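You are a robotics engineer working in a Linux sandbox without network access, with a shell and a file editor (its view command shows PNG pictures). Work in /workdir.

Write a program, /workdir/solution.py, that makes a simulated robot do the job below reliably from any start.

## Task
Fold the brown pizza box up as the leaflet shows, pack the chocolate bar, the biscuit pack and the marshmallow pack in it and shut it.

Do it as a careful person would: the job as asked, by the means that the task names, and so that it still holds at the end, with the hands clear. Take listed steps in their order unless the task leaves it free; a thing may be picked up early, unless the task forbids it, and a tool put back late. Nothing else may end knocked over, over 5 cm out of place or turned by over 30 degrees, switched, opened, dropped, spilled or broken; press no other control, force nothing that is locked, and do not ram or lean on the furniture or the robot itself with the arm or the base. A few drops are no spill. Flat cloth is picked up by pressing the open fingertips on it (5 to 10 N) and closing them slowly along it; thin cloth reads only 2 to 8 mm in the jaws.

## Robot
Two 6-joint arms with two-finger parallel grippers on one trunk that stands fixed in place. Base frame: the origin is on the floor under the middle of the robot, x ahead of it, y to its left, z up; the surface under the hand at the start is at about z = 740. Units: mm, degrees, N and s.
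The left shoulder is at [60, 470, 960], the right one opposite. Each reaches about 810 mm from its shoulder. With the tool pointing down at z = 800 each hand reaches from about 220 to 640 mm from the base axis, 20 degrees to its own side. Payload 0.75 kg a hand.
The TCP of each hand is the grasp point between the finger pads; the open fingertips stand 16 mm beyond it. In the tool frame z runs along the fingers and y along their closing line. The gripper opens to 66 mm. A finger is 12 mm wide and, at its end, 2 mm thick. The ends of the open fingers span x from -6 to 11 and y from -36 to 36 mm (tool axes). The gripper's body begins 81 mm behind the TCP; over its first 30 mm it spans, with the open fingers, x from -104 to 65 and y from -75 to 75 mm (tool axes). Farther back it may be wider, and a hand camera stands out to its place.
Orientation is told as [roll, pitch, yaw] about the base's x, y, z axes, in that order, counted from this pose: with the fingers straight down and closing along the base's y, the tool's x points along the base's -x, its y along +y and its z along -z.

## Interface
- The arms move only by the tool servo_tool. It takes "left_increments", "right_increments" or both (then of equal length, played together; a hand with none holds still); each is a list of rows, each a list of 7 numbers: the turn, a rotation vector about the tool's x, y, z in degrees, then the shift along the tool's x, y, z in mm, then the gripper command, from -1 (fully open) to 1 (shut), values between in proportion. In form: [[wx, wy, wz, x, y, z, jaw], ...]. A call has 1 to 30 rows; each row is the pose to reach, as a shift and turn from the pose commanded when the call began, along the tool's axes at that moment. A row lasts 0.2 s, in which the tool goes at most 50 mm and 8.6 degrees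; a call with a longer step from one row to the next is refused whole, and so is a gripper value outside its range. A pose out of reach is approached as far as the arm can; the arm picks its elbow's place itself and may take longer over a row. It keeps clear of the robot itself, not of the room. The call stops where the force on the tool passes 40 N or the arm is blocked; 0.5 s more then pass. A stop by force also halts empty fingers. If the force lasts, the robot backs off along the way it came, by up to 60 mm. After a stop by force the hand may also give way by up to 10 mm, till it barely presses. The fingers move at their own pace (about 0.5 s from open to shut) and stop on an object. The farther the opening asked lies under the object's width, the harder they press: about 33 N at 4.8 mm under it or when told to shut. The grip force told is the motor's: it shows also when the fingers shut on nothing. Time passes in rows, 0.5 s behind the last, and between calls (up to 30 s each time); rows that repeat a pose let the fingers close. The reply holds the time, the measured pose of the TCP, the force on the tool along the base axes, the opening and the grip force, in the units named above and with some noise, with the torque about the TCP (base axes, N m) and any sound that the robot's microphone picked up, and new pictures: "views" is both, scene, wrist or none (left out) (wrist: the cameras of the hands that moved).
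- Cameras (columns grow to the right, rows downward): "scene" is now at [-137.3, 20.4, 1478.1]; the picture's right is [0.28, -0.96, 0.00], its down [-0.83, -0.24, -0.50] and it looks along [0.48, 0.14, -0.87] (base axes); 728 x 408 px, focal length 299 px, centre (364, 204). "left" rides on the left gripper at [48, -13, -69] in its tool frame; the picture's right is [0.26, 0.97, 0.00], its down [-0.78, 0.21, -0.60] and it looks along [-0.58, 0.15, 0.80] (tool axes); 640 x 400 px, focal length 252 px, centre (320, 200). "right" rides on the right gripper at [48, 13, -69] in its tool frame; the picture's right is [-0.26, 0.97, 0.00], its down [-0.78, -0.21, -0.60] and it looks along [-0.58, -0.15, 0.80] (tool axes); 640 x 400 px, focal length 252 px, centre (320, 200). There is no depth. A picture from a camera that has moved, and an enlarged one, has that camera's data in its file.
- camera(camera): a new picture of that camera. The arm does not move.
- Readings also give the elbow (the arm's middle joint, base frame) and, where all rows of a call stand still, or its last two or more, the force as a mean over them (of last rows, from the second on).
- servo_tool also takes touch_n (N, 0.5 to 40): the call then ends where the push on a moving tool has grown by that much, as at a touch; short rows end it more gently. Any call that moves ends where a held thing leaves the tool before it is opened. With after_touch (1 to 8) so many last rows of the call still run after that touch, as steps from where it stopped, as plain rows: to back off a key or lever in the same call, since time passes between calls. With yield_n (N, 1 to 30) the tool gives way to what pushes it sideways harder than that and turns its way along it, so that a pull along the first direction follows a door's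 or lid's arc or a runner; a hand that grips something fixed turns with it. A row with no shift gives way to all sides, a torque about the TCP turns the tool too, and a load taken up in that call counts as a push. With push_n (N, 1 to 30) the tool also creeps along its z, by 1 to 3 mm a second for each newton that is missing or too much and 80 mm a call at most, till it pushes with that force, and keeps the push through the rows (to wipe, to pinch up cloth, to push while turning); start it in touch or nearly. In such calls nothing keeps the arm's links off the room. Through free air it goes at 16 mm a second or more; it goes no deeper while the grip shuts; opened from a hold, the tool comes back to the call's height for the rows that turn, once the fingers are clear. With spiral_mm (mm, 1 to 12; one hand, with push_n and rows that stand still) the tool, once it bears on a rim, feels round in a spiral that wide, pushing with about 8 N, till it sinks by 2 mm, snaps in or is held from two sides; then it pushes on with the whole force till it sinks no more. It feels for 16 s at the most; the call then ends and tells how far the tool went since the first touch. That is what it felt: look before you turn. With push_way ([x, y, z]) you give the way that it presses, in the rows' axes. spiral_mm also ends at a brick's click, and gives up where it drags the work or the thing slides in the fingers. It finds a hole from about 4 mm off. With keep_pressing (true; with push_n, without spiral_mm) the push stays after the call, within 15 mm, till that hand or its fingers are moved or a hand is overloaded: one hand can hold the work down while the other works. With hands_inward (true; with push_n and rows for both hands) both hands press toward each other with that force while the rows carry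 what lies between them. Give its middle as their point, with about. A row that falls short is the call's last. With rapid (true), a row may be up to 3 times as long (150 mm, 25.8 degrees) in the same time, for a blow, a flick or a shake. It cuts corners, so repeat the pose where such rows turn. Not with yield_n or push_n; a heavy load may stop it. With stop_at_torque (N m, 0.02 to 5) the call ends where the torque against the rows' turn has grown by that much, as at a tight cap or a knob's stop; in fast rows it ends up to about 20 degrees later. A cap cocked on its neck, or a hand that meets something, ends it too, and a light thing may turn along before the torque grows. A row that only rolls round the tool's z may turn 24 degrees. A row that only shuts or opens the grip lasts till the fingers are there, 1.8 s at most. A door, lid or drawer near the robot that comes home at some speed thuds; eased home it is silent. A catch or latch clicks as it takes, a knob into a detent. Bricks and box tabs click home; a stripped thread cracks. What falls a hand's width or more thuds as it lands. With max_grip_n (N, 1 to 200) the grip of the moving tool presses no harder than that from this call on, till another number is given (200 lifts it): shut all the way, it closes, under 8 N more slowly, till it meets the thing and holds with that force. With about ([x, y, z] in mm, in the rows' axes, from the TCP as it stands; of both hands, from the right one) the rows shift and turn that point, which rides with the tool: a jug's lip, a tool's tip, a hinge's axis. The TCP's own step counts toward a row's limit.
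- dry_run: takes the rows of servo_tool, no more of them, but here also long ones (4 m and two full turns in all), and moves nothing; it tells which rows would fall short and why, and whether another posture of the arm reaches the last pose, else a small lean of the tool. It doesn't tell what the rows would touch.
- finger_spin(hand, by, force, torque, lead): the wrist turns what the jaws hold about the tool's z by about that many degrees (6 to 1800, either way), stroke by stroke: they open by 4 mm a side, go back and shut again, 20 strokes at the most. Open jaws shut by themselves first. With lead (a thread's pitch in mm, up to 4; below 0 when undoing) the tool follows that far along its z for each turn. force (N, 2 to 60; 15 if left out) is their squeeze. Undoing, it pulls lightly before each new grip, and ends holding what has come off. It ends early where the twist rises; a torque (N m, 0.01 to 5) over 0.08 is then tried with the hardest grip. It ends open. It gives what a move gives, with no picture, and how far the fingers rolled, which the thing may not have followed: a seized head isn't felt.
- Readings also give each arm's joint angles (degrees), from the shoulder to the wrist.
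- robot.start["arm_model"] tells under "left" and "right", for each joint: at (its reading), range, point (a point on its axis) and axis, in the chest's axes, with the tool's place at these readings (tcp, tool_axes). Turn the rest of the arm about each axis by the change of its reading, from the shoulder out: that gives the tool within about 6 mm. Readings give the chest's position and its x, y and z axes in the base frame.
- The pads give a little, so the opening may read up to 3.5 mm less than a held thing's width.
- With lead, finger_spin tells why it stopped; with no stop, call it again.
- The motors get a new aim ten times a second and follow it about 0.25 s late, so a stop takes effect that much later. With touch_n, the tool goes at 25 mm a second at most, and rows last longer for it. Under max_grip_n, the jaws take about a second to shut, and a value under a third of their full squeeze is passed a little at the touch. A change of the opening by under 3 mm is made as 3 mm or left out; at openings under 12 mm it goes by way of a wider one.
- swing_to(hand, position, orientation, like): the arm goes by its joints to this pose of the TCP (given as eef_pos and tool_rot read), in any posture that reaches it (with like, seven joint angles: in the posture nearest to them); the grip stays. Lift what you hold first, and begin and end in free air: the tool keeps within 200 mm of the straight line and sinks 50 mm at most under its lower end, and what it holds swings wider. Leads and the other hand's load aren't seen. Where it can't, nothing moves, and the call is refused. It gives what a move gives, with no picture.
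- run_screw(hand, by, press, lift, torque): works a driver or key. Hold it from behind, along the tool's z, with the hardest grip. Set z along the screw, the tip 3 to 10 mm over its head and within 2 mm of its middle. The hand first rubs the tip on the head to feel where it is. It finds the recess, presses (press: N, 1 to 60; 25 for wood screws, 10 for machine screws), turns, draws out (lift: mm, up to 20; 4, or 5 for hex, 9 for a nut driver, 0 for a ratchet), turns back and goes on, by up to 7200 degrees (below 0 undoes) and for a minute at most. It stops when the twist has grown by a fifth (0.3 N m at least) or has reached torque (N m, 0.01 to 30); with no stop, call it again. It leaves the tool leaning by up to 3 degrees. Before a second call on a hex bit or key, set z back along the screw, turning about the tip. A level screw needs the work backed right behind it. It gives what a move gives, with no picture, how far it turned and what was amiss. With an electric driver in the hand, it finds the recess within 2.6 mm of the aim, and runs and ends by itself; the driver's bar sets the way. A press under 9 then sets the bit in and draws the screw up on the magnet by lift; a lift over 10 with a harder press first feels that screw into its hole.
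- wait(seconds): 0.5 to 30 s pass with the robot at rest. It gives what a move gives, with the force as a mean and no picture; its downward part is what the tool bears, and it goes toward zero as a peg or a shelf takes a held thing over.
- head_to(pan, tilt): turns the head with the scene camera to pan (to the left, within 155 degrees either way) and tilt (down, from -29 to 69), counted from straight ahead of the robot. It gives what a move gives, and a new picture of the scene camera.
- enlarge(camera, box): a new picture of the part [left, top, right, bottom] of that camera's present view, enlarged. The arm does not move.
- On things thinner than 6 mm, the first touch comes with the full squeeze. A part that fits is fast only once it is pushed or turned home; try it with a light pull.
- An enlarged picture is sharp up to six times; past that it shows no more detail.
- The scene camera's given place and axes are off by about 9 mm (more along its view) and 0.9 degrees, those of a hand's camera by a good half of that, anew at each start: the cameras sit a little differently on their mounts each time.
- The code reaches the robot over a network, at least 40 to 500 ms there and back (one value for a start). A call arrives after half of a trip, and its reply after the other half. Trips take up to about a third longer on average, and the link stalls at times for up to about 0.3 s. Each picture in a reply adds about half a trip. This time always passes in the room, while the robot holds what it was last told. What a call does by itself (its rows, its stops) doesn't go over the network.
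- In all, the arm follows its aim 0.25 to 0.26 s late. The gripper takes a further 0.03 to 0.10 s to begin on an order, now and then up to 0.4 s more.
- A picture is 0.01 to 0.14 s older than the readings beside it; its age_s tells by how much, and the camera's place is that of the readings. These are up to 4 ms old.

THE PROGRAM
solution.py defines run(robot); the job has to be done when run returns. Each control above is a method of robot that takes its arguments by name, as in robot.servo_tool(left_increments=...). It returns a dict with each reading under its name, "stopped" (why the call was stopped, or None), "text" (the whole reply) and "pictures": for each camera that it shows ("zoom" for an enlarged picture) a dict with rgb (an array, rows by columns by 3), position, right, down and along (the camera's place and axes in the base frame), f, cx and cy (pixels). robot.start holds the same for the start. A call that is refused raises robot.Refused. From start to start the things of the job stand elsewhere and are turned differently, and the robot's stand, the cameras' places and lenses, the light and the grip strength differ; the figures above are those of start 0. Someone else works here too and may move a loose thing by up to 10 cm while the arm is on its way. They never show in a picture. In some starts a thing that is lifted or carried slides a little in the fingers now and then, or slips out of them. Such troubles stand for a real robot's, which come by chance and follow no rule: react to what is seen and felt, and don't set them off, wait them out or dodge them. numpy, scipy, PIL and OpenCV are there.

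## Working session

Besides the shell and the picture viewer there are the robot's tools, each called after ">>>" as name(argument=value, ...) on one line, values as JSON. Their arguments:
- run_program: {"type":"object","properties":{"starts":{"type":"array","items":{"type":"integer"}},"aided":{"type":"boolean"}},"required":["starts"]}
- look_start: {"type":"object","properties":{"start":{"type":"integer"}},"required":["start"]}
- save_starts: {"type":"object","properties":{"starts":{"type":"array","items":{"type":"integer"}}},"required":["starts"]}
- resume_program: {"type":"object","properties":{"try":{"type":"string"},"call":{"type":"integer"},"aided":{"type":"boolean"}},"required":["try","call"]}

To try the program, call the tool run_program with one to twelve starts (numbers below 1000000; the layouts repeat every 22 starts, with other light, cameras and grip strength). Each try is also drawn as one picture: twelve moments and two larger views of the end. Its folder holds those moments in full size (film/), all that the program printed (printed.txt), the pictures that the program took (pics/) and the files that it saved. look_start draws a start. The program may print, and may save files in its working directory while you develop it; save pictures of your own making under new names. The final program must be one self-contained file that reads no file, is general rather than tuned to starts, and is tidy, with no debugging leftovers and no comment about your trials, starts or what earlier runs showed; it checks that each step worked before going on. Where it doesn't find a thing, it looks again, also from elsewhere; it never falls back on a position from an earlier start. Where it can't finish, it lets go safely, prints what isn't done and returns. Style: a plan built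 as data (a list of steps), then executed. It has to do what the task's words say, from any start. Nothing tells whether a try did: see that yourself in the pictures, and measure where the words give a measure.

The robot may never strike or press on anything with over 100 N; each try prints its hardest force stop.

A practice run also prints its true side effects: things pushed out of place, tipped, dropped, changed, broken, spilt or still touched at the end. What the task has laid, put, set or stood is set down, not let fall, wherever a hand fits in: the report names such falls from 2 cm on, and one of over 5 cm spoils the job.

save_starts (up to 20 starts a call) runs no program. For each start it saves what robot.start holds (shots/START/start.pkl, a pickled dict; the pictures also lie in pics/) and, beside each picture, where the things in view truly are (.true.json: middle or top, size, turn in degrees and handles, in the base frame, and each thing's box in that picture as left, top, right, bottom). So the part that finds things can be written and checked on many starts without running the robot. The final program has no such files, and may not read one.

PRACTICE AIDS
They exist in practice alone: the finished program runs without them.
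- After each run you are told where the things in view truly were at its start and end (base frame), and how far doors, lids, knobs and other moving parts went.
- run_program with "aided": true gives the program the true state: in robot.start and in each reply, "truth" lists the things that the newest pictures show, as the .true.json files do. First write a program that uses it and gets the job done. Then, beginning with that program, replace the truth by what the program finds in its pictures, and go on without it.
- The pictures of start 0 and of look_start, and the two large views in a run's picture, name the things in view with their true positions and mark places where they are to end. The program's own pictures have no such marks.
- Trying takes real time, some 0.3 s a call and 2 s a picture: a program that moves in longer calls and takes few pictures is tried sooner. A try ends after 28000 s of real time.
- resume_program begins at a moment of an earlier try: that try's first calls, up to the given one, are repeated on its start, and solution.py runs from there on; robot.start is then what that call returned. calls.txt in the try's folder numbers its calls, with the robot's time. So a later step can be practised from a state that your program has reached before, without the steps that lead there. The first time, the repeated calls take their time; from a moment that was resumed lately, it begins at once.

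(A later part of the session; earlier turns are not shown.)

```bash
cd /workdir && cat src/f_job.py
```

```text
# ---------------------------------------------------------------------------------------- the handwork

HOME = {'left': np.array([300., 380, 1000]), 'right': np.array([300., -400, 1050])}
OTHER = {'left': 'right', 'right': 'left'}
REST = np.zeros(3)
STATION = np.array([418., -44, 182])                    # where both arms reach all of the box: x, y, yaw
HEAD = (0, 55), (18, 52), (-15, 60)                     # pan and tilt from which the head looks, in turn
FARTHEST = 727.                                         # how far from its shoulder a fingertip can touch a pack
GAP = 18.                                               # how far the card is to keep from the leaflet
PRIED = 18.                                             # the angle at which a panel stays once it has been pried up
RAISED = 35.                                            # the least angle of the front wall from which it can be rolled over
GRASP = 11.                                             # how deep a panel is pinched
BITE = 13.                                              # how far below its top a pack is gripped
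STRADDLE = 35.                                          # the opening with which the fingers span the flap's crease
# The way of the flap into the box: the lid's slope, the flap's angle and the fingertip's place on it; rows to get there.
TUCK = [((66.5, 80, 27), 12), ((68, 92, 27), 14), ((69.5, 103, 27), 16), ((74, 103, 26), 10),
        ((77, 103, 25), 5), ((80, 103, 25), 5), ((83, 103, 24), 5)]


def strain(hand, p, R):
    """How awkward a pose is for an arm: under 1 where it is well within reach."""
    q = joints_of(hand, p, R)
    reach = np.linalg.norm(p - HAND * R[:, 2] - SHOULDER[hand])
    body = GRIPPER[hand] @ R.T + p
    plate = np.minimum(PLATE[0] - body[:, 0], PLATE[1] - body[:, 2]).max()
    return max((reach - 520) / 65, (q[1] + 40) / 27, (abs(q[3]) - 90) / 60, (abs(q[5]) - 110) / 45, (abs(q[4] - 70) - 25) / 28,
               1.5 + plate / 20, 1.5 + (TABLE - body[:, 2].min()) / 20)


def apart(points, hand, goal):
    """How far some points keep from the body of a gripper."""
    points = (points - goal.p) @ goal.R
    return min(np.maximum(part[0] - points, points - part[-1]).max(1).min() for part in BLOCKS[hand])


def body(hand, goal):
    return SKIN[hand] @ goal.R.T + goal.p


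def low_corner(R):
    """The place on a fingertip's edge that comes down first, along the tool's x."""
    return 2.5 - 8.5 * np.clip(8 * R[2, 0], -1, 1)


def standoff(R, finger, normal, depth):
    """How far the low corner of a pad is from an upright panel that this finger touches, reaching so deep."""
    corners = np.array([[x + flare * h - low_corner(R), finger * thick * (2 + .4 * h), -h]
                        for x, flare in ((-6, -.3), (11, .3)) for thick in (0, 1) for h in (0, -depth / R[2, 2])])
    return -(corners @ R.T @ normal).min()


class Crease:
    """A level crease in the box frame: a point of it, the way its flat panel lies, the panel's length and how far from
    upright a tool that pinches the panel has room to roll."""

    def __init__(self, name, point, out, length, most_roll=40):
        self.name, self.point, self.out, self.length = name, np.array([*point, CARD / 2]), out, length
        self.axis, self.most_roll = np.cross(out, Z), most_roll

    def turned(self, angle):
        return turn(self.axis * angle)

    def spot(self, angle, radius, outside=0.):
        """A point that turns with the panel, that far from the crease and that far off its middle plane."""
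        return self.point + self.turned(angle) @ (radius * self.out - outside * Z)


class Job:
    def __init__(self, robot):
        self.eye = Eye()
        self.arms = Arms(robot, self.eye)
        self.overview = self.view = self.crowded = None
        self.begun = set()

    # ----- poses in the box frame

    def at(self, point, R, finger=0., width=None, push=None, free=False):
        """The goal that puts a fingertip at a point; finger is its place along the closing line."""
        origin, B = self.eye.box()
        return Goal(origin + B @ (point - R @ [low_corner(R), finger, TIP_Z]), B @ R, width,
                    None if push is None else B @ push, free)

    def home(self, hand):
        toward = unit((HOME[hand] - SHOULDER[hand]) * [1, 1, 0])
        return Goal(HOME[hand], frame(-Z, np.cross(Z, toward)), None, REST, free=True)

    def lifted(self, hand, height):
        goal = self.arms.goal[hand]
        return Goal(goal.p + Z * max(0, TABLE + height - goal.p[2]), push=REST)

    def relaxed(self, hand, opening):
        """The goal at which a hand stops pressing and opens by so much, without moving."""
        return Goal(*self.arms.pose(hand), min(OPEN, self.arms.width(hand) + opening), REST)

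    # ----- looking

    def take_in(self, camera, picture, search=None, **options):
        """Fits the estimate to a picture; gives the share of the box's outline that matches."""
        if DEV.fake: return 1  # DEV
        DEV.keep(self, camera, picture, dict(options, search=search))  # DEV
        self.view = self.eye.see(camera, picture, self.arms.reply)
        if search:
            self.eye.search(self.view, *search)
        share = self.eye.update(self.view, **options)
        DEV.draw(self)  # DEV
        return share

    def turn_head(self, pan, tilt):
        reply = self.arms.call('head_to', pan=pan, tilt=tilt)
        self.overview = self.eye.see('scene', reply['pictures']['scene'], reply)

    def zoom(self, points):
        """An enlarged picture from the head of the part of the room around these points."""
        view = self.overview
        uv = view.project(self.eye.camera(view), points)
        half = min(.49, ((np.ptp(uv, axis=0) / 2 + 10) / view.size).max()) * view.size
        middle = np.clip((uv.min(0) + uv.max(0)) / 2, half, view.size - half)
        return self.arms.call('enlarge', camera='scene', box=[int(v) for v in np.r_[middle - half, middle + half]])['pictures']['zoom']

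    def look_from_head(self, names, shift):
        picture = self.zoom(np.vstack(self.eye.box_hulls()))
        return self.take_in('scene', picture, names and (names, shift), reaches=(24, 14, 8, 4, 3))

    def seek_box(self, turns, names, before, share=0.):
        """Seeks the box all over the table, if need be with the head turned otherwise, for a better fit than it has."""
        best = share, self.eye.state()
        for pan, tilt in HEAD:
            self.eye.restore(before)
            self.turn_head(pan, tilt)
            self.eye.find_box(self.overview, turns)
            share = self.look_from_head([*self.eye.limp, *names], 12)
            DEV.state(self, 'sought')  # DEV
            if share > best[0]:
                best = share, self.eye.state()
            if best[0] > .45:
                return self.eye.restore(best[1])
        self.eye.restore(before)
        raise Failed('the box is not to be seen')

    def recheck(self, *names):
        """Follows the box, and the creases named, in a picture from the head; gives how far it has moved."""
        before, pose = self.eye.state(), self.eye.x[Eye.BOX]
        self.eye.loosen(6, 1.5)
        share = self.look_from_head(names, 24)
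        if share < .6:
            self.seek_box(np.arange(-45, 46, 3), names, before, share)
        return np.linalg.norm((self.eye.x[Eye.BOX] - pose) * [1, 1, 3])

    def glance(self, hand):
        """Follows the box in a picture from the head, and in the one that the last move brought from this hand."""
        picture = self.arms.reply['pictures'][hand]
        if self.recheck() > 25:
            raise Failed('the box has moved')
        before = self.eye.state()
        self.eye.slacken(hand)
        pose = self.arms.pose(hand)[0]  # DEV
        if self.take_in(hand, picture) < .6:
            DEV.log('poor hand fit', round(self.eye.share, 2))  # DEV
            self.eye.restore(before)
        if np.linalg.norm(self.arms.pose(hand)[0] - pose) > 2: DEV.log('hand off', hand, self.eye.box()[1].T @ (self.arms.pose(hand)[0] - pose), round(self.eye.share, 2))  # DEV

    def gauge(self, name, low=40, high=130):
        """The angle of a standing panel, by its cut edge in the last picture; where that does not show, the estimate."""
        if DEV.fake: return self.eye.angle(name)  # DEV
        angle = self.eye.flutes(self.view, name, np.arange(low, high, 1.))
        DEV.log('gauge', name, angle and round(angle, 1), round(self.eye.ripple.max(), 2), round(self.eye.angle(name), 1), DEV.true(name))  # DEV
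        if angle is not None:
            self.eye.expect(name, angle, 3)
        return self.eye.angle(name)

    # ----- getting ready

    def survey(self):
        """Finds the flat blank."""
        self.arms.move({hand: [self.lifted(hand, 260), self.home(hand), Goal(width=OPEN)] for hand in HANDS})
        if DEV.fake: return self.turn_head(0, 55), self.eye.forget(Eye.BOX, DEV.fake, [1, 1, 1])  # DEV
        self.eye.x[Eye.BOX] = STATION
        self.turn_head(*HEAD[0])
        self.eye.balance(self.overview, [PLATE_HULL], GREY)
        self.seek_box(np.arange(-180, 180, 3), [], self.eye.state())
        self.eye.balance(self.view, self.eye.box_hulls(), BROWN)

    def calibrate(self):
        """Each hand looks at the flat blank in several postures, which tells where it truly is."""
        (origin, B), before, views = self.eye.box(), self.eye.state(), []
        for veer, lean, roll, height in ((0, 30, 0, 130), (40, 35, -30, 110), (-40, 35, 30, 110), (0, 25, 70, 90), (0, 25, -70, 90)):
            paths = {}
            for hand, spot in (('left', -130 * Y), ('right', 190 * Y)):
                spot = np.maximum(origin + B @ spot, [STATION[0], -np.inf, 0])
                toward = turn(Z * veer) @ unit((spot - SHOULDER[hand]) * [1, 1, 0])
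                R = turn(np.cross(toward, Z) * lean) @ frame(-Z, np.cross(Z, toward)) @ turn(Z * roll)
                sight = R @ [-.3, 0, 1]
                paths[hand] = [Goal(spot + sight * height / sight[2] * [.5, .5, 1], R, OPEN, free=True), Goal()]
            reply = self.arms.move(paths, views='wrist')
            if DEV.fake: continue  # DEV
            for hand in HANDS: DEV.keep(self, hand, reply['pictures'][hand], {})  # DEV
            views += [self.eye.see(hand, reply['pictures'][hand], reply) for hand in HANDS]
        self.clear(*HANDS, height=200)
        if DEV.fake: return  # DEV
        shares = self.eye.calibrate(views)
        DEV.log('calibrated', np.int32(100 * shares.T).tolist(), *[self.eye.offsets(hand) for hand in HANDS])  # DEV
        if np.sort(shares, 0)[1].min() < .5 or self.recheck() > 5:
            self.eye.restore(before)
            raise Failed("the hands' pictures do not agree with the head's")

    def crowding(self, poses):
        """For each pose of the box, by how much its card is too near the leaflet; the lid counts as laid out flat,
        which leaves room for the hand that takes it over."""
        card = place(panel_frames(self.eye.x[Eye.ANGLES] * ~np.isin(NAMES, ('back', 'lid'))), EDGE_PANEL, EDGE_POINT)
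        return np.array([View.sample(self.crowded, cells(card @ turn(Z * yaw).T + [x, y, 0])[None]).max() for x, y, yaw in poses])

    def station(self):
        """Where the box is to be worked on: as near the best place as the leaflet allows."""
        shifts = np.mgrid[-12:13:4, -40:41:4, -8:9:2].reshape(3, -1).T
        return STATION + shifts[(((shifts / [10, 30, 6]) ** 2).sum(1) + self.crowding(STATION + shifts) / 2).argmin()]

    def way_to(self, pose):
        way = pose - self.eye.x[Eye.BOX]
        return np.r_[way[:2], wrap(way[2])]

    def make_room(self):
        """Notes where the leaflet stands, and lays aside the packs that are in the box's way to its station."""
        eye = self.eye
        for _ in PACKS:
            self.turn_head(*HEAD[0])
            self.crowded = np.maximum(0, GAP + CELL / 2 - CELL * cv2.distanceTransform(np.uint8(1 - eye.bulk(self.overview)), cv2.DIST_L2, 0))
            station = self.station()
            way = np.linspace(station, station - self.way_to(station), 10)
            taken = cv2.erode(footprint([hull for pose in way for hull in eye.box_hulls(pose)]), disc(3))
            taken |= cv2.dilate(footprint(eye.box_hulls(station)), disc(2))
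            found = {name: eye.fit_pack(self.overview, name) for name in PACKS}
            DEV.log('room', station, self.crowding([STATION, station]), *[np.r_[pose, 100 * fit] for pose, fit in found.values()])  # DEV
            names = [name for name, (pose, fit) in found.items() if fit > .5 and (footprint([pack_hull(name, pose)]) & taken).any()]
            spot = names and self.free_spot(eye.bare(self.overview) * (1 - cv2.dilate(taken, disc(6))))
            if not spot:
                return
            self.transfer(names[0], spot, [(0, 30), (0, 4), (0, -1.5)])

    def free_spot(self, free):
        """The handiest spot (box frame), if any, on a map's free part for a pack that points at the left shoulder."""
        (origin, B), out = self.eye.box(), MAP - SHOULDER['left'][:2]
        reach, bearing = np.linalg.norm(out, axis=2), np.degrees(np.arctan2(out[..., 1], out[..., 0]))
        cost = np.full(reach.shape, np.inf)
        for yaw in range(-80, 21, 10):
            fits = (share_of(free, beyond_box(yaw, (145, 90)) < 0) > .99) & (abs(bearing - yaw) <= 5)
            cost[fits] = abs(reach[fits] - 480)
        cell = np.unravel_index(cost.argmin(), cost.shape)
        DEV.log('spot', MAP[cell], bearing[cell], cost[cell])  # DEV
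        if cost[cell] < 190:
            return *(B.T @ (np.r_[MAP[cell], TABLE] - origin))[:2], bearing[cell] - self.eye.x[Eye.BOX][2]

    # ----- holding and pinching

    def tool(self, lean, toward, closing):
        """Tool axes (box frame): fingers leaning from straight down toward a level direction."""
        return frame(turn(np.cross(toward, Z) * lean) @ -Z, closing)

    def cost(self, hand, goals):
        """Under 1 if all these goals are within reach and clear of everything."""
        return max(max(strain(hand, goal.p, goal.R), 1.5 - self.room(hand, goal) / 16, .5) for goal in goals)

    def room(self, hand, goal):
        """How far the body of the gripper keeps from the card and from the other gripper."""
        (origin, B), other = self.eye.box(), self.arms.goal[OTHER[hand]]
        card = place(panel_frames(self.eye.x[Eye.ANGLES]), EDGE_PANEL, EDGE_POINT) @ B.T + origin
        return min(apart(card, hand, goal), apart(body(OTHER[hand], other), hand, goal) - 15,
                   apart(body(hand, goal), OTHER[hand], other) - 15)

    def go_over(self, hand, goal, height=150, check=False, **options):
        """Brings a hand through free air to a goal and trims it there; with check, sees that the box is still in place."""
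        last = self.arms.goal[hand]
        if np.linalg.norm((goal.p - last.p)[:2]) < 15 and np.linalg.norm(turn_of(goal.R @ last.R.T)) < 10:
            height = 0
        above = Goal(goal.p + Z * max(0, TABLE + height - goal.p[2]), goal.R, goal.width, REST, free=True)
< truncated lines 275-867 >
...           swept = np.vstack([pack_hull(name, pose + shift * turn(Z * veer) @ inward) for shift in (12, pull)])
            return (footprint([swept]) & box).sum() + abs(veer) / 5
        return turn(Z * min(range(-60, 61, 10), key=cost)) @ inward

    def draw_near(self, name, pose):
        """Draws a pack that lies too far out toward the left shoulder, with the fingertips resting on its top:
        at its middle if they reach so far. Leaning by more than 43 degrees, they would slide."""
        arms, hand, tall = self.arms, 'left', PACKS[name][0][2]

        def above(height, shift=REST, short=0.):
            along = np.linspace(-45, 45, 7)
            spots = np.r_[pose[:2] - SHOULDER[hand][:2], 0] + along[:, None] * (turn(Z * pose[2]) @ X)
            spot = spots[(np.maximum(np.linalg.norm(spots, axis=1), FARTHEST - 10) + abs(along) / 10).argmin()]
            spot = unit(spot) * (min(FARTHEST, np.linalg.norm(spot)) - short) + shift
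            out = unit(spot)
            R = self.tool(np.interp(spot @ out, (600, 680, FARTHEST), (25, 37, 42.5)), out, np.cross(Z, out))
            point = SHOULDER[hand] * [1, 1, 0] + spot + (TABLE + tall + height) * Z
            return Goal(point - R @ [low_corner(R), 0, TIP_Z], R, 26, REST)
        self.go_over(hand, above(45, short=25), height=100, views='wrist')
        pose = self.close_look(name, pose)
        pull = np.clip(np.linalg.norm(pose[:2] - SHOULDER[hand][:2]) - 560, 30, 110)
        way = self.way_past(name, pose, pull)
        arms.attempt({hand: [above(12), above(-6), Goal(), Goal()]}, speed=6)
        DEV.look(self, hand); DEV.hand(self, hand, 'on top'); DEV.log(arms.pose(hand)[0] - arms.goal[hand].p, pull * way)  # DEV
        arms.move({hand: [above(-5, shift * way) for shift in np.linspace(12, pull, 5)] + [Goal()]}, speed=10)
        DEV.look(self, hand); DEV.hand(self, hand, 'drawn'); DEV.log(arms.pose(hand)[0] - arms.goal[hand].p, DEV.pack(name))  # DEV
        if DEV.fake: DEV.things[name]['centre'] = np.array(DEV.things[name]['centre']) + pull * way  # DEV
        self.clear(hand, height=90)
        if self.recheck() > 25:
            raise Failed('the box has moved')

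    def choose_grasp(self, name, pose, end):
        """The best way to hold a pack on its journey to another pose: the cost, the pack's pose counted from that end, the grasp."""
        low = PACKS[name][0][2] - BITE

        def cost(start, grasp):
            goals = [self.on_pack(start, grasp, low), *self.carry(start, end, grasp), self.on_pack(end, grasp, low + CARD)]
            return max(self.cost('left', goals), 2 + (TABLE - body('left', goals[0])[:, 2].min()) / 30) + grasp[0] / 150
        ways = product((pose, pose + 180 * Z), product(range(0, 46, 5), (1, -1)))
        return min(((cost(*way), *way) for way in ways), key=lambda choice: choice[0])

    def packed(self, name):
        """Whether the last picture from the head shows this pack in the tray."""
        if DEV.fake: return name in DEV.done  # DEV
        DEV.log('inside', name, round(self.eye.in_tray(self.view, name), 2))  # DEV
        return self.eye.in_tray(self.view, name) > .42

    def holds_pack(self, name):
        """Whether the left hand's opening is the pack's width, or its height, for it may have fallen on its side."""
        _, wide, tall = PACKS[name][0]
        return tall - 5 < self.arms.width('left') < wide + 6

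    def pick_up(self, name, end):
        """Closes the left hand lightly on a pack; gives the pack's pose and the grasp."""
        arms, hand, tall = self.arms, 'left', PACKS[name][0][2]
        for _ in range(4):
            cost, pose, grasp = self.choose_grasp(name, self.find_pack(name), end)
            DEV.log('grasp', grasp, round(cost, 2))  # DEV
            if cost < 1.12 or np.linalg.norm(pose[:2] - SHOULDER[hand][:2]) < 570:
                break
            self.draw_near(name, pose)
        else:
            raise Failed(f'the {name} lies out of reach')
        self.go_over(hand, self.on_pack(pose, grasp, 70, OPEN), height=130, views='wrist')
        pose = self.close_look(name, pose)
        arms.move({hand: [self.on_pack(pose, grasp, tall + 14), Goal()]}, speed=14, views='wrist')
        arms.trim(hand)
        pose = self.close_look(name, pose)
        arms.move({hand: [self.on_pack(pose, grasp, tall + 14), self.on_pack(pose, grasp, tall - BITE), Goal()]}, speed=10)
        arms.trim(hand)
        arms.move({hand: [Goal(), Goal(width=0)] + [Goal()] * 8}, max_grip_n=5)
        DEV.hand(self, hand, 'gripped')  # DEV
        if DEV.fake: arms.reply['left_grip_width'] = 40  # DEV
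        if not self.holds_pack(name):
            raise Failed(f'the {name} is not between the fingers')
        return pose, grasp

    def transfer(self, name, spot, path):
        """Takes a pack from the table to above a spot of the box frame, and lets it go at the end of a path: shifts along X, heights."""
        arms, hand, low = self.arms, 'left', PACKS[name][0][2] - BITE
        pose, grasp = self.pick_up(name, self.slot(spot))
        try:
            arms.move({hand: self.carry(pose, self.slot(spot), grasp) + [Goal()]}, carrying=True, speed=22, views='wrist')
            arms.trim(hand)
            DEV.hand(self, hand, 'above')  # DEV
            self.eye.carried = [pack_hull(name, self.slot(spot), 105 - low)]
            self.glance(hand)
            arms.move({hand: [self.on_pack(self.slot(spot, shift), grasp, low + height) for shift, height in path] + [Goal(), Goal()]},
                      carrying=True, speed=10)
        except Failed:
            if self.holds_pack(name):                   # back on the table with it
                arms.attempt({hand: [self.lifted(hand, 120), self.on_pack(pose, grasp, 105), self.on_pack(pose, grasp, low - 1.5), Goal()]}, speed=12)
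            raise
        finally:
            self.eye.carried = []
        DEV.look(self, hand); DEV.hand(self, hand, 'down')  # DEV
        if DEV.fake: DEV.things[name].update(centre=np.r_[self.slot(spot)[:2], 750], yaw=self.slot(spot)[2])  # DEV
        arms.move({hand: [Goal(width=arms.width(hand) + 7), Goal(), Goal(), Goal(), self.lifted(hand, 90)]}, speed=14)
        self.clear(hand, height=130)
        self.recheck()

    def pack(self, name, down, shift):
        """Lowers a pack into the box at an X where the fingers have room, and slides it along by so much."""
        if name in self.begun and self.packed(name):
            return
        self.begun.add(name)
        path = (0, 90), (0, 55), (0, 18), (max(shift, -4), 4), (max(shift, -4), 4), (shift, 3), (shift, -1.5)
        self.transfer(name, (down, 2, 90), np.array(path) + [0, CARD])
        DEV.packed(name)  # DEV
        if not self.packed(name):
            raise Failed(f'the {name} is not to be seen in the box')

    # ----- the lid

    def swing_lid(self):
        """The right fingertips take the lid over from behind and hold it half shut; the left ones back the box.
        A lid that is creased already is first pushed next to its crease, so that its wings pass over the ears."""
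        arms, hand, R = self.arms, 'right', self.tool(45, Y, -Y)
        self.go_over('left', self.at(np.array([0, -120, 30]), R, width=0), height=110, check=True)
        arms.move({'left': [self.at(np.array([0, -100, 28]), R), Goal()]}, speed=6)

        def pushing(style, back, lid, radius, off=0.):
            (steep, side), L = style, turn(X * (back + lid))
            R = self.tool(np.interp(back + lid, (70, 150), (steep, 35)), -Y, side * X)
            corner = 8.5 * np.clip(8 * R[:, 0] @ L[:, 2], -1, 1)
            point = on_panel('lid', (0, 147.5 + radius + corner * np.sign(R[2, 0]), -off), dict(back=back, lid=lid))
            return self.at(point - R[:, 0] * (2.5 + corner - low_corner(R)), R, width=OPEN)
        back, lid = self.eye.angle('back'), self.eye.angle('lid')
        radius, low = 25 if lid > 25 else 130, back + lid < 80
        start, upright, end = (back, lid, radius), (88, max(8, lid), radius), (90, 62, 130)
        beyond = back, lid, 215 if low else radius, 16
        style = min(product((50, 56, 62), (1, -1)), key=lambda style: self.cost(
            hand, [pushing(style, *pose) for pose in (beyond, (*start, 16), upright, end)]) - style[0] / 200)
        DEV.log('style', style, np.array(start))  # DEV
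        self.go_over(hand, pushing(style, *beyond), height=200 if back + lid < 50 else 270)
        path = (*start, 16), *np.linspace(start, upright, 10), *np.linspace(upright, end, 12)
        arms.move({hand: [pushing(style, *pose) for pose in path] + [Goal(), Goal()]}, speed=14)
        DEV.hand(self, hand, 'over', 'back', 'lid', 'flap', 'right wing', 'left wing')  # DEV
        self.eye.expect('back', 88, 3)
        self.eye.expect('lid', 64, 4)
        self.eye.expect('flap', max(50, self.eye.angle('flap')), 2)
        arms.move({'left': [self.at(np.array([0, -140, 55]), R), self.at(np.array([0, -150, 150]), R)]})
        self.recheck()
        DEV.state(self, 'swung')  # DEV
        if abs(self.slope() - 62) > 10:
            raise Failed('the lid has not come over')

    def slope(self):
        """How far the lid has come over from upright; 90 when it is shut."""
        return self.eye.angle('back') + self.eye.angle('lid') - 90

    def tip(self, hand, x, finger=0.):
        """Where a place on the fingertips' edge truly is, in the box frame."""
        (p, R), (origin, B) = self.arms.pose(hand), self.eye.box()
        return B.T @ (p + R @ [x, finger, TIP_Z] - origin)

    def back_up(self):
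        """Stands the right fingertips against the top of the back wall."""
        R = min((self.tool(38, -Y, side * X) for side in (1, -1)), key=lambda R: self.cost('right', [self.at(np.array([0, 125, 35]), R)]))
        self.go_over('right', self.at(np.array([0, 135, 36]), R, width=OPEN), height=150)
        self.eye.expect('back', 86, 3)
        self.recheck()
        wall = on_panel('back', (0, 141, 0), {'back': self.eye.angle('back')})
        self.arms.move({'right': [self.at(wall - 17 * R[:, 0] * np.sign(R[2, 0]), R), Goal()]}, speed=6)

    def on_flap(self, slope, flap, radius, off=0.):
        back = min(90, self.eye.angle('back'))
        return on_panel('flap', (0, 331 + radius, -off), dict(back=back, lid=slope + 90 - back, flap=flap))

    def guiding(self, pose, rest, shift=REST, down=0.):
        """The goal that has the front left fingertip on the flap, pushing against its spring."""
        push = turn(X * (90 + pose[0] + pose[1])) @ Z * max(0, pose[1] - rest) * .16 - down * Z
        return self.at(self.on_flap(*pose) + shift, self.tool(45, Y, -Y), STRADDLE / 2, STRADDLE, push)

    def catch_flap(self):
        """A left fingertip takes the lid over by its flap, and the right ones go to the back wall; gives the pose reached."""
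        rest = self.eye.angle('flap')
        first, last = (self.slope(), rest, 27), (self.slope() + 4, rest + 10, 27)
        self.go_over('left', self.guiding((*first, 20), rest), height=160)
        self.arms.move({'left': [self.guiding(first, rest), self.guiding(last, rest), Goal()]}, speed=6)
        DEV.look(self, 'left'); DEV.hand(self, 'left', 'taken', 'back', 'lid', 'flap')  # DEV
        self.back_up()
        return last

    def tuck_flap(self, pose):
        """The fingertip folds the flap in, slowly lest it slide off, and leads it down behind the front wall."""
        arms, hand, rest, shift = self.arms, 'left', pose[1] - 10, REST
        self.eye.expect('back', min(86.5, self.eye.angle('back')), 2)
        for goal, rows in TUCK:
            goal = max(goal[0], min(self.slope(), 80) - 1), *goal[1:]
            goals = [self.guiding(step, rest, shift, 2 * (goal[0] > 75)) for step in np.linspace(pose, goal, rows + 1)[1:]]
            arms.move({hand: goals + [Goal(), Goal()], 'right': [Goal(push=-goal.push * [1, 1, 0]) for goal in goals]}, speed=6)
            DEV.look(self, hand); DEV.hand(self, hand, f'guided {shift}', 'back', 'lid', 'flap', 'right wing', 'left wing')  # DEV
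            pose, shift = goal, np.clip(shift + .7 * (self.on_flap(*goal) - self.tip(hand, 2.5, STRADDLE / 2)), -9, 9)
            if goal[0] < 76:
                self.eye.expect('lid', goal[0] + 91 - self.eye.angle('back'), 4)
                self.eye.expect('flap', goal[1] - 6, 8)
                self.recheck()
                DEV.state(self)  # DEV
                if self.slope() > goal[0] + 7.5:
                    raise Failed('the flap has slid from under the fingertip')
        top = self.tip(hand, 2.5, -STRADDLE / 2)
        path = [self.at(top, self.tool(lean, Y, -Y), -w / 2, w, -2 * Z) for lean, w in ((38, 36), (31, 36), (25, 39), (22, 45), (22, 52), (22, 58))]
        arms.move({hand: path + [Goal()], 'right': [Goal(push=REST)]}, spin=4)
        DEV.look(self, hand); DEV.hand(self, hand, 'rolled', 'back', 'lid', 'flap', 'right wing', 'left wing')  # DEV
        self.press_lid(self.tool(22, Y, -Y), min(top[1], -62), 58)
        arms.move({'right': [Goal(arms.goal['right'].p + self.eye.box()[1] @ Y * 20)]})

    def press_lid(self, R, y, width):
        """The rear left fingertip presses the lid down level with the rim, and waits for the creases to settle."""
        arms, hand = self.arms, 'left'
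        goals = [self.at(np.array([0, y, z]), R, -width / 2, width, -push * Z) for z, push in ((66, 1), (54, 3))]
        for _ in range(4):
            arms.move({hand: goals + [Goal()] * 3}, speed=5)
            DEV.look(self, hand); DEV.hand(self, hand, 'pressed', 'back', 'lid', 'flap', 'right wing', 'left wing')  # DEV
            excess = self.tip(hand, 2.5, -width / 2)[2] - 53.5
            if excess < 1.2 or arms.force(hand)[2] > 12:
                break
            goals = [Goal(push=arms.goal[hand].push - min(3, 1 + excess / 2) * Z)]
        arms.move({hand: [Goal()] * 25})
        arms.move({hand: [self.relaxed(hand, 0), self.lifted(hand, 130)]}, speed=8)

    def inspect_lid(self):
        self.clear(*HANDS)
        for name in ('back', 'lid', 'flap'):
            self.eye.expect(name, 90, 3)
        self.recheck('back', 'lid')
        DEV.state(self)  # DEV

    def shut(self):
        """Swings the lid over, tucks its flap in and presses it home."""
        if self.slope() < 76:
            if 'lid' in self.begun:                     # the flap may have been folded further
                self.eye.expect('flap', 56, 8)
                self.recheck('flap')
            self.begun.add('lid')
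            self.swing_lid()
            self.tuck_flap(self.catch_flap())
            self.inspect_lid()
        if 76 <= self.slope() < 87:
            R = self.tool(22, Y, -Y)
            self.go_over('left', self.at(np.array([0, -66, 105]), R, width=0), check=True)
            self.press_lid(R, -66, 0)
            self.inspect_lid()
        if self.slope() < 85:
            raise Failed('the lid does not stay shut')
```

```bash
cd /workdir && sed -n 275,560p src/f_job.py
```

```text
        routes = [[self.lifted(hand, height), Goal(above.p + back * unit(HOME[hand] - above.p), goal.R, goal.width, REST, free=True), above]
                  for back in (0, 80, 160)]
        route = max(routes, key=lambda route: min(8, *[self.room(hand, row) for row in self.arms.rows(hand, route, 30, 12)[1:]]))
        self.arms.move({hand: route + [goal, Goal()]}, **options)
        self.arms.trim(hand)
        if check and self.recheck() > 25:
            raise Failed('the box has moved')

    def bear_down(self, hand, goal, force, start=2):
        """Sets a hand down and makes it press with that force."""
        near = [Goal(goal.p + start * Z, goal.R, goal.width, REST)] if start else []
        self.arms.move({hand: near + [Goal(goal.p, goal.R, goal.width, -force * Z), Goal(), Goal()]}, speed=6)
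        self.press(hand, force)

    def press(self, hand, force):
        for _ in range(4):
            lack = force - self.arms.force(hand)[2]
            if abs(lack) < 2.5 or DEV.fake: break  # DEV
            if abs(lack) < 2.5:
                break
            self.arms.move({hand: [Goal(push=self.arms.goal[hand].push - np.clip(1.3 * lack, -8, 9) * Z), Goal(), Goal()]})

    def hold(self, hand, point, toward, force=20., later=lambda goal: goal, width=OPEN):
        """Presses the box on the table with both open fingertips; later tells where a goal is yet to be taken."""
        tools = [turn(Z * veer * toward[1]) @ self.tool(lean, toward, s * np.cross(Z, toward))
                 for lean in (15, 22, 30, 38, 45) for s in (1, -1) for veer in (0, 25)]
        R = min(tools, key=lambda R: self.cost(hand, [self.at(point, R), later(self.at(point, R))])
                + (GRIPPER[hand] @ R.T @ toward).max() / 100 + (1 + R[2, 2]) + abs(R[0, 2]) / 4)
        self.go_over(hand, self.at(point + 15 * Z, R, width=width), check=True)
        self.bear_down(hand, self.at(point, R), force)
        DEV.hand(self, hand, f'hold {R[:, 2] * 10}')  # DEV

    def clear(self, *hands, height=170):
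        self.arms.move({hand: [self.relaxed(hand, 0), self.lifted(hand, height), self.home(hand), Goal()] for hand in hands})
        for hand in hands:
            self.arms.trim(hand)

    def withdraw(self):
        """Lets go of whatever is held or pressed, and takes both hands clear."""
        arms = self.arms
        for hand in HANDS:
            arms.take_over(hand, min(OPEN, arms.width(hand)))
            p, R = arms.pose(hand)
            if p[2] < TABLE + 220:
                wide = Goal(p + 6 * Z, width=OPEN if arms.width(hand) > .8 else None)
                arms.attempt({hand: [Goal(), self.relaxed(hand, 16), Goal(), wide, Goal(), Goal(), Goal(p - 30 * R[:, 2] + 40 * Z)]}, speed=14)
        arms.attempt({hand: [self.lifted(hand, 200), self.home(hand), Goal(width=OPEN)] for hand in HANDS})
        for hand in HANDS:
            arms.trim(hand)

    def drag(self, slack):
        """Brings the box to its station, unless it is that near or its lid is on the way over."""
        station = self.station()
        if (station != STATION).any(): DEV.log('station', station, self.eye.x[Eye.BOX], self.crowding([station, self.eye.x[Eye.BOX]]))  # DEV
        for _ in range(6):
            (origin, B), pose, way = self.eye.box(), self.eye.x[Eye.BOX], self.way_to(station)
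            if self.slope() > 15 or (abs(way) < slack).all() and np.diff(self.crowding([station, pose])) < GAP / 2:
                return
            spots = {'left': (np.array([0, 5 if self.eye.angle('right front ear') > 45 else -70, CARD]), Y, OPEN)}
            if self.begun or self.eye.angle('back') >= 15:
                self.haul(station)
            elif np.linalg.norm((origin + 215 * B @ Y - SHOULDER['right'])[:2]) < 305:
                self.slide(spots, pose + 80 * unit(way * [1, 1, 0]))    # so near its shoulder, the right hand would dig in
            else:
                winged = self.eye.angle('left wing') > 45
                spots['right'] = np.array([0 if winged else -25, 215, CARD]), -Y, 24 if winged else OPEN
                self.slide(spots, station)
        raise Failed('the box could not be brought within reach')

    def shifted(self, goal, way):
        """Where a hand at this goal is taken when the box is shifted and turned by so much."""
        origin, T = self.eye.box()[0], turn(Z * way[2])
        return Goal(origin + way * [1, 1, 0] + T @ (goal.p - origin), T @ goal.R)

    def haul(self, target):
        """Pinches a side wall of the finished tray, above any packs, and takes the box to a pose by it:
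        the near wall, unless the hand would come too close to the plate there."""
        side = 'right' if min(self.eye.box()[0][0], target[0]) > PLATE[0] + 225 else 'left'
        self.steady('left', Crease(side + ' side', (91.5 * SIDES[side], -40), SIDES[side] * X, 51.5), Y, 90, 20, 2)
        goal, way = self.arms.goal['left'], self.way_to(target)
        self.arms.move({'left': [self.shifted(goal, part) for part in np.linspace(way / 8, way, 8)] + [Goal(), Goal()]}, speed=8, spin=2)
        self.eye.forget(Eye.BOX, self.eye.x[Eye.BOX] + way, [4, 4, 2])
        DEV.hand(self, 'left', 'hauled', side + ' side')  # DEV
        self.let_go('left')
        self.clear('left')
        self.recheck()
        DEV.state(self, 'hauled')  # DEV

    def slide(self, spots, target):
        """Presses the fingertips on the box, each hand at its spot, and moves it toward a pose; one hand does not turn it."""
        arms = self.arms

        def way():
            return self.way_to(target) * [1, 1, len(spots) - 1]

        def along(goal, share=1.):
            return self.shifted(goal, share * way())

        def sliding(hand, share, first):
            """A fingertip that is pushed away from its shoulder digs in, so it is pressed less."""
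            goal = along(arms.goal[hand], share)
            ahead = (goal.p - arms.goal[hand].p) / max(6, np.linalg.norm(goal.p - arms.goal[hand].p))
            push = pressing[hand] + 4 * ahead + 5 * max(0, ahead @ unit(goal.p - SHOULDER[hand])) * Z
            return Goal(goal.p, goal.R if first else None, push=push)
        for hand, (point, toward, width) in spots.items():
            self.hold(hand, point, toward, 11, along, width)
        pressing = {hand: arms.goal[hand].push for hand in spots}
        for stroke in range(5):
            shares = np.linspace(0, 1, 3 + int(np.linalg.norm(way() * [1, 1, 4]) / 7))[1:]
            moved = arms.attempt({hand: [sliding(hand, share, stroke == 0) for share in shares] + [Goal()] for hand in spots})
            self.eye.forget(Eye.BOX, self.eye.x[Eye.BOX] + way() * (.8 if len(shares) > 5 else .4), [4, 4, 2])
            if DEV.fake: self.eye.x[Eye.BOX] += way()  # DEV
            self.recheck()
            DEV.log('dragged', way(), *[np.int32(arms.force(hand)) for hand in spots], *[arms.goal[hand].p - arms.pose(hand)[0] for hand in spots])  # DEV
            if not moved or (abs(way()) < (5, 6, 1.5)).all():
                break
            for hand in spots:                          # a hand that sticks is pressed less
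                lag = np.linalg.norm(arms.goal[hand].p - arms.pose(hand)[0])
                pressing[hand] = pressing[hand] + Z * (lag > 12) * np.clip(arms.force(hand)[2] - 7, 0, 4)
        self.clear(*spots)
        self.recheck()
        DEV.state(self, 'dragged')  # DEV

    def outer(self, crease, base, point, roll, width, command=None, push=None):
        """The goal that puts the finger on the outer side of a crease at a point, the tool rolled about it."""
        return self.at(point, crease.turned(roll) @ base, np.sign(base[:, 1] @ crease.out) * width / 2, command, push)

    def inner(self, crease, base, point, roll, width, command=None, push=None):
        return self.outer(crease, base, point, roll, -width, command, push)

    def seat(self, hand, crease, base, pin):
        """Sets the open fingers down astride a flat panel, the inner one pinning the card and the outer one
        just clear of the table; gives the roll at which that is so."""
        arms, roll, idle = self.arms, -3.3, self.arms.torque(hand)
        self.bear_down(hand, self.inner(crease, base, pin, roll, OPEN), 20)
        while roll < 2:
            B = self.eye.box()[1]
            closing = B.T @ arms.pose(hand)[1][:, 1]
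            drop = -OPEN * closing[2] * np.sign(closing @ crease.out)
            if drop < 2.6 and (idle - arms.torque(hand)) @ B @ crease.axis > .02 * max(8, arms.force(hand)[2]):
                break
            roll += max(.5, drop - 3)
            arms.move({hand: [self.inner(crease, base, pin, roll, OPEN), Goal()]})
        self.press(hand, 21)
        return roll

    def pry(self, hand, crease, base, inset):
        """Bends a flat panel up with one hand: one fingertip pins the card, the other lifts the panel's edge,
        with pauses in which the crease gives. Tells for how much of the stroke, up to 1, the edge was held."""
        arms, pin, width = self.arms, crease.point - inset * crease.out + CARD / 2 * Z, crease.length + inset

        def goal(roll, command=None, push=None):
            return self.inner(crease, base, pin, roll, np.interp(roll, (20, 38), (width - 2, width - 5)), command, push)
        self.go_over(hand, self.inner(crease, base, pin + 25 * Z, 0, OPEN, OPEN), views='wrist')
        self.glance(hand)
        roll = self.seat(hand, crease, base, pin)
        DEV.hand(self, hand, f'seat {roll:.1f} {arms.goal[hand].push[2]:.0f}', crease.name)  # DEV
        arms.move({hand: [goal(roll, width - 18), Goal(), Goal(), Goal()]}, max_grip_n=13.5)
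        stages = [roll + np.r_[-.8, -1.5, np.arange(-1.5, 7, .8)], *np.split(np.linspace(roll + 7.5, 21, 15), 3), np.r_[22.5:39:2, 38.5, 38.5]]
        push, held = arms.goal[hand].push, 0
        for rolls in stages:
            moved = arms.attempt({hand: [goal(roll, push=push * np.interp(roll, (21, 33), (1, .65))) for roll in rolls]})
            DEV.hand(self, hand, 'stage', crease.name)  # DEV
            if DEV.fake: arms.reply[hand + '_grasp_force'] = 9  # DEV
            if not moved or arms.grip(hand) < 2:
                break
            held += 1
            push = push + Z * (np.clip(arms.force(hand)[2] - 27, 0, 12) - (held == 1) * np.clip(19 - arms.force(hand)[2], 0, 6))
        roll, width = rolls[-1], min(OPEN, arms.width(hand) + 4)
        arms.move({hand: [Goal(push=.4 * arms.goal[hand].push), self.relaxed(hand, 4), Goal(), self.inner(crease, base, pin + 25 * Z, roll, width),
                          self.inner(crease, base, pin + 25 * Z, roll - 8, OPEN, OPEN), self.inner(crease, base, pin + 25 * Z, 0, OPEN), Goal()]},
                  spin=5, views='wrist')
        arms.trim(hand)
        DEV.hand(self, hand, 'rolled', crease.name)  # DEV
        if held > 1:
            self.eye.expect(crease.name, min(30, self.eye.angle(crease.name) + (15 if held == len(stages) else 9)), 7)
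        return held / len(stages)

    def pinch(self, hand, crease, base, rest):
        """Closes the jaws on a panel that stands open at an angle, rising with its edge; tells whether they hold it."""
        arms, path, opening = self.arms, [], None

        def deepest(angle):
            return crease.length * np.sin(np.radians(angle)) - min(5, rest / 5)
        for angle in np.linspace(rest, 90, 12):
            overlap = min(deepest(angle), np.interp(angle, (55, 88), (max(deepest(rest), GRASP), GRASP)))
            width = overlap / np.tan(np.radians(angle)) + CARD / np.sin(np.radians(angle))
            tip = crease.spot(angle, crease.length, CARD / 2) - overlap * Z
            path.append(self.outer(crease, base, tip, 0, width, opening, REST))
            opening = width - 3 if width > 9 else 0     # a row late, as the jaws answer sooner than the arm
        arms.move({hand: path[:1] + [Goal()] + path + [Goal(width=0), Goal()]}, speed=8, max_grip_n=200)
        DEV.hand(self, hand, 'pinched', crease.name)  # DEV
        for _ in range(2):
            if arms.grip(hand) < 15 and self.holds_card(hand):      # the jaws have stopped on the slanting panel
                arms.move({hand: [Goal(width=arms.width(hand) + 3.5), Goal(), Goal(width=0), Goal(), Goal()]})
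                DEV.hand(self, hand, 'pinched anew', crease.name)  # DEV
        return self.holds_card(hand, 3.4) and np.linalg.norm(arms.pose(hand)[0] - arms.goal[hand].p) < 13

    def holds_card(self, hand, most=9):
        return .8 < self.arms.width(hand) < most

    def take(self, hand, crease, base, inset=9.5, strokes=1, slope=0.):
        """Gets the edge of a panel between the fingers, upright; one that lies flat is first bent up by so many strokes.
        The slope is that of the panel it hangs on."""
        rest = min(90, slope + self.eye.angle(crease.name))
        for _ in range(4):
            if rest > 35:
                self.go_over(hand, self.at(crease.spot(rest, crease.length) + 25 * Z, base, width=OPEN), views='wrist')
            else:
                rest, done = PRIED, 0
                for _ in range(strokes + 2):
                    held = self.pry(hand, crease, base, inset)
                    done += 1 if held == 1 or done >= 1 else .34 * (held > .3)
                    if done >= strokes:
                        break
            self.glance(hand)
            DEV.state(self, 'pried')  # DEV
            if self.pinch(hand, crease, base, rest):
                return self.eye.expect(crease.name, 50, 10)
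            self.arms.move({hand: [self.relaxed(hand, 20), Goal(), self.lifted(hand, 100)]})
            rest, strokes = PRIED, 1
            self.eye.expect(crease.name, rest, 10)
        raise Failed(f'the {crease.name} could not be lifted')

    def bend(self, hand, crease, base, start, end, **options):
        """Turns a pinched panel about its crease; far over, the tool stops rolling and the panel tilts in the jaws."""
        path = []
        for angle in np.linspace(start, end, int(abs(end - start) / 5) + 2):
            roll = min(angle - 90, crease.most_roll)
            tilt = np.radians(angle - 90 - roll)
            width = GRASP * np.sin(tilt) + CARD * np.cos(tilt)
            push = np.interp(angle, (90, 130, 160), (5, 9, 24) if end > start else (3, 4, 8))
            path.append(self.outer(crease, base, crease.spot(angle, crease.length - GRASP, CARD / 2), roll, width, push=-push * Z))
        self.arms.move({hand: path + [Goal(), Goal()]}, **options)
        DEV.look(self, hand)  # DEV
        DEV.hand(self, hand, f'bent {end}', crease.name)  # DEV
        if not self.holds_card(hand, 16):
            raise Failed(f'the {crease.name} has slipped from the fingers')

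    def press_fold(self, hand, crease, base, fold):
        """Presses a panel that lies far over until the height of the outer fingertip shows that angle, and holds it."""
        arms, finger = self.arms, np.sign(base[:, 1] @ crease.out)
        for _ in range(6):
            (p, R), B = arms.pose(hand), self.eye.box()[1]
            tip = p + R @ [low_corner(B.T @ R), finger * arms.width(hand) / 2, TIP_Z]
            excess = tip[2] - TABLE - crease.spot(fold, crease.length - GRASP, CARD / 2)[2]
            DEV.look(self, hand)  # DEV
            DEV.hand(self, hand, f'excess {excess:.1f}', crease.name)  # DEV
            if excess < .7 or arms.force(hand)[2] > 30:
                break
            arms.move({hand: [Goal(push=arms.goal[hand].push - min(5, 1.5 * excess + 1) * Z), Goal(), Goal()]})
        arms.move({hand: [Goal(push=.88 * arms.goal[hand].push)] + [Goal()] * 26})

    def choose_base(self, hand, crease, poses):
        """The lean of the tool along a crease that is best for some poses: (point, roll about the crease)."""
        def cost(R):
            goals = [self.at(point, crease.turned(roll) @ R) for point, roll in poses]
            rolls = np.array([joints_of(hand, goal.p, goal.R)[3::2] for goal in goals])
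            flips = np.ptp(rolls, axis=0).max() > 200   # a wrist joint would have to pass its end
            return self.cost(hand, goals) + .3 * (1 + R[2, 2]) + flips
        return min((self.tool(lean, np.cross(Z, crease.out), s * crease.out) for lean in range(-45, 46, 5) for s in (1, -1)), key=cost)

    def stand(self, crease, anchor, fold, rest, ears=()):
        """Lifts a flat panel while the left hand holds the blank at a spot, and folds it so far that it stays upright."""
        hand = 'right'
        self.hold('left', np.array([*anchor, CARD]), Y)
        base = self.choose_base(hand, crease, [(crease.spot(roll, 25), roll) for roll in (0, 20, 29, 38)]
                                + [(crease.spot(fold, 35), crease.most_roll), (crease.spot(0, 25) + 130 * Z, 0)])
        DEV.log('base', base[:, 2], base[:, 0])  # DEV
        self.take(hand, crease, base, strokes=2)
        self.clear('left')
        self.bend(hand, crease, base, 90, 130)
        self.eye.expect(crease.name, 75, 12)
        for name in ears:                               # the flat walls bend them outward
            self.eye.expect(name, -43, 6)
        self.bend(hand, crease, base, 130, fold, max_grip_n=9)
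        self.press_fold(hand, crease, base, fold)
        DEV.look(self, hand)  # DEV
        DEV.hand(self, hand, 'held', crease.name)  # DEV
        self.bend(hand, crease, base, fold, 125)
        self.bend(hand, crease, base, 125, rest, max_grip_n=200)
        self.arms.move({hand: [Goal(push=REST), Goal(width=30), Goal(width=OPEN), Goal(), self.lifted(hand, 110)]})
        self.eye.expect(crease.name, min(rest, 97), 3)
        self.clear(hand)
        self.recheck()
        if not -7 < self.gauge(crease.name) - min(rest, 97) < 12:
```

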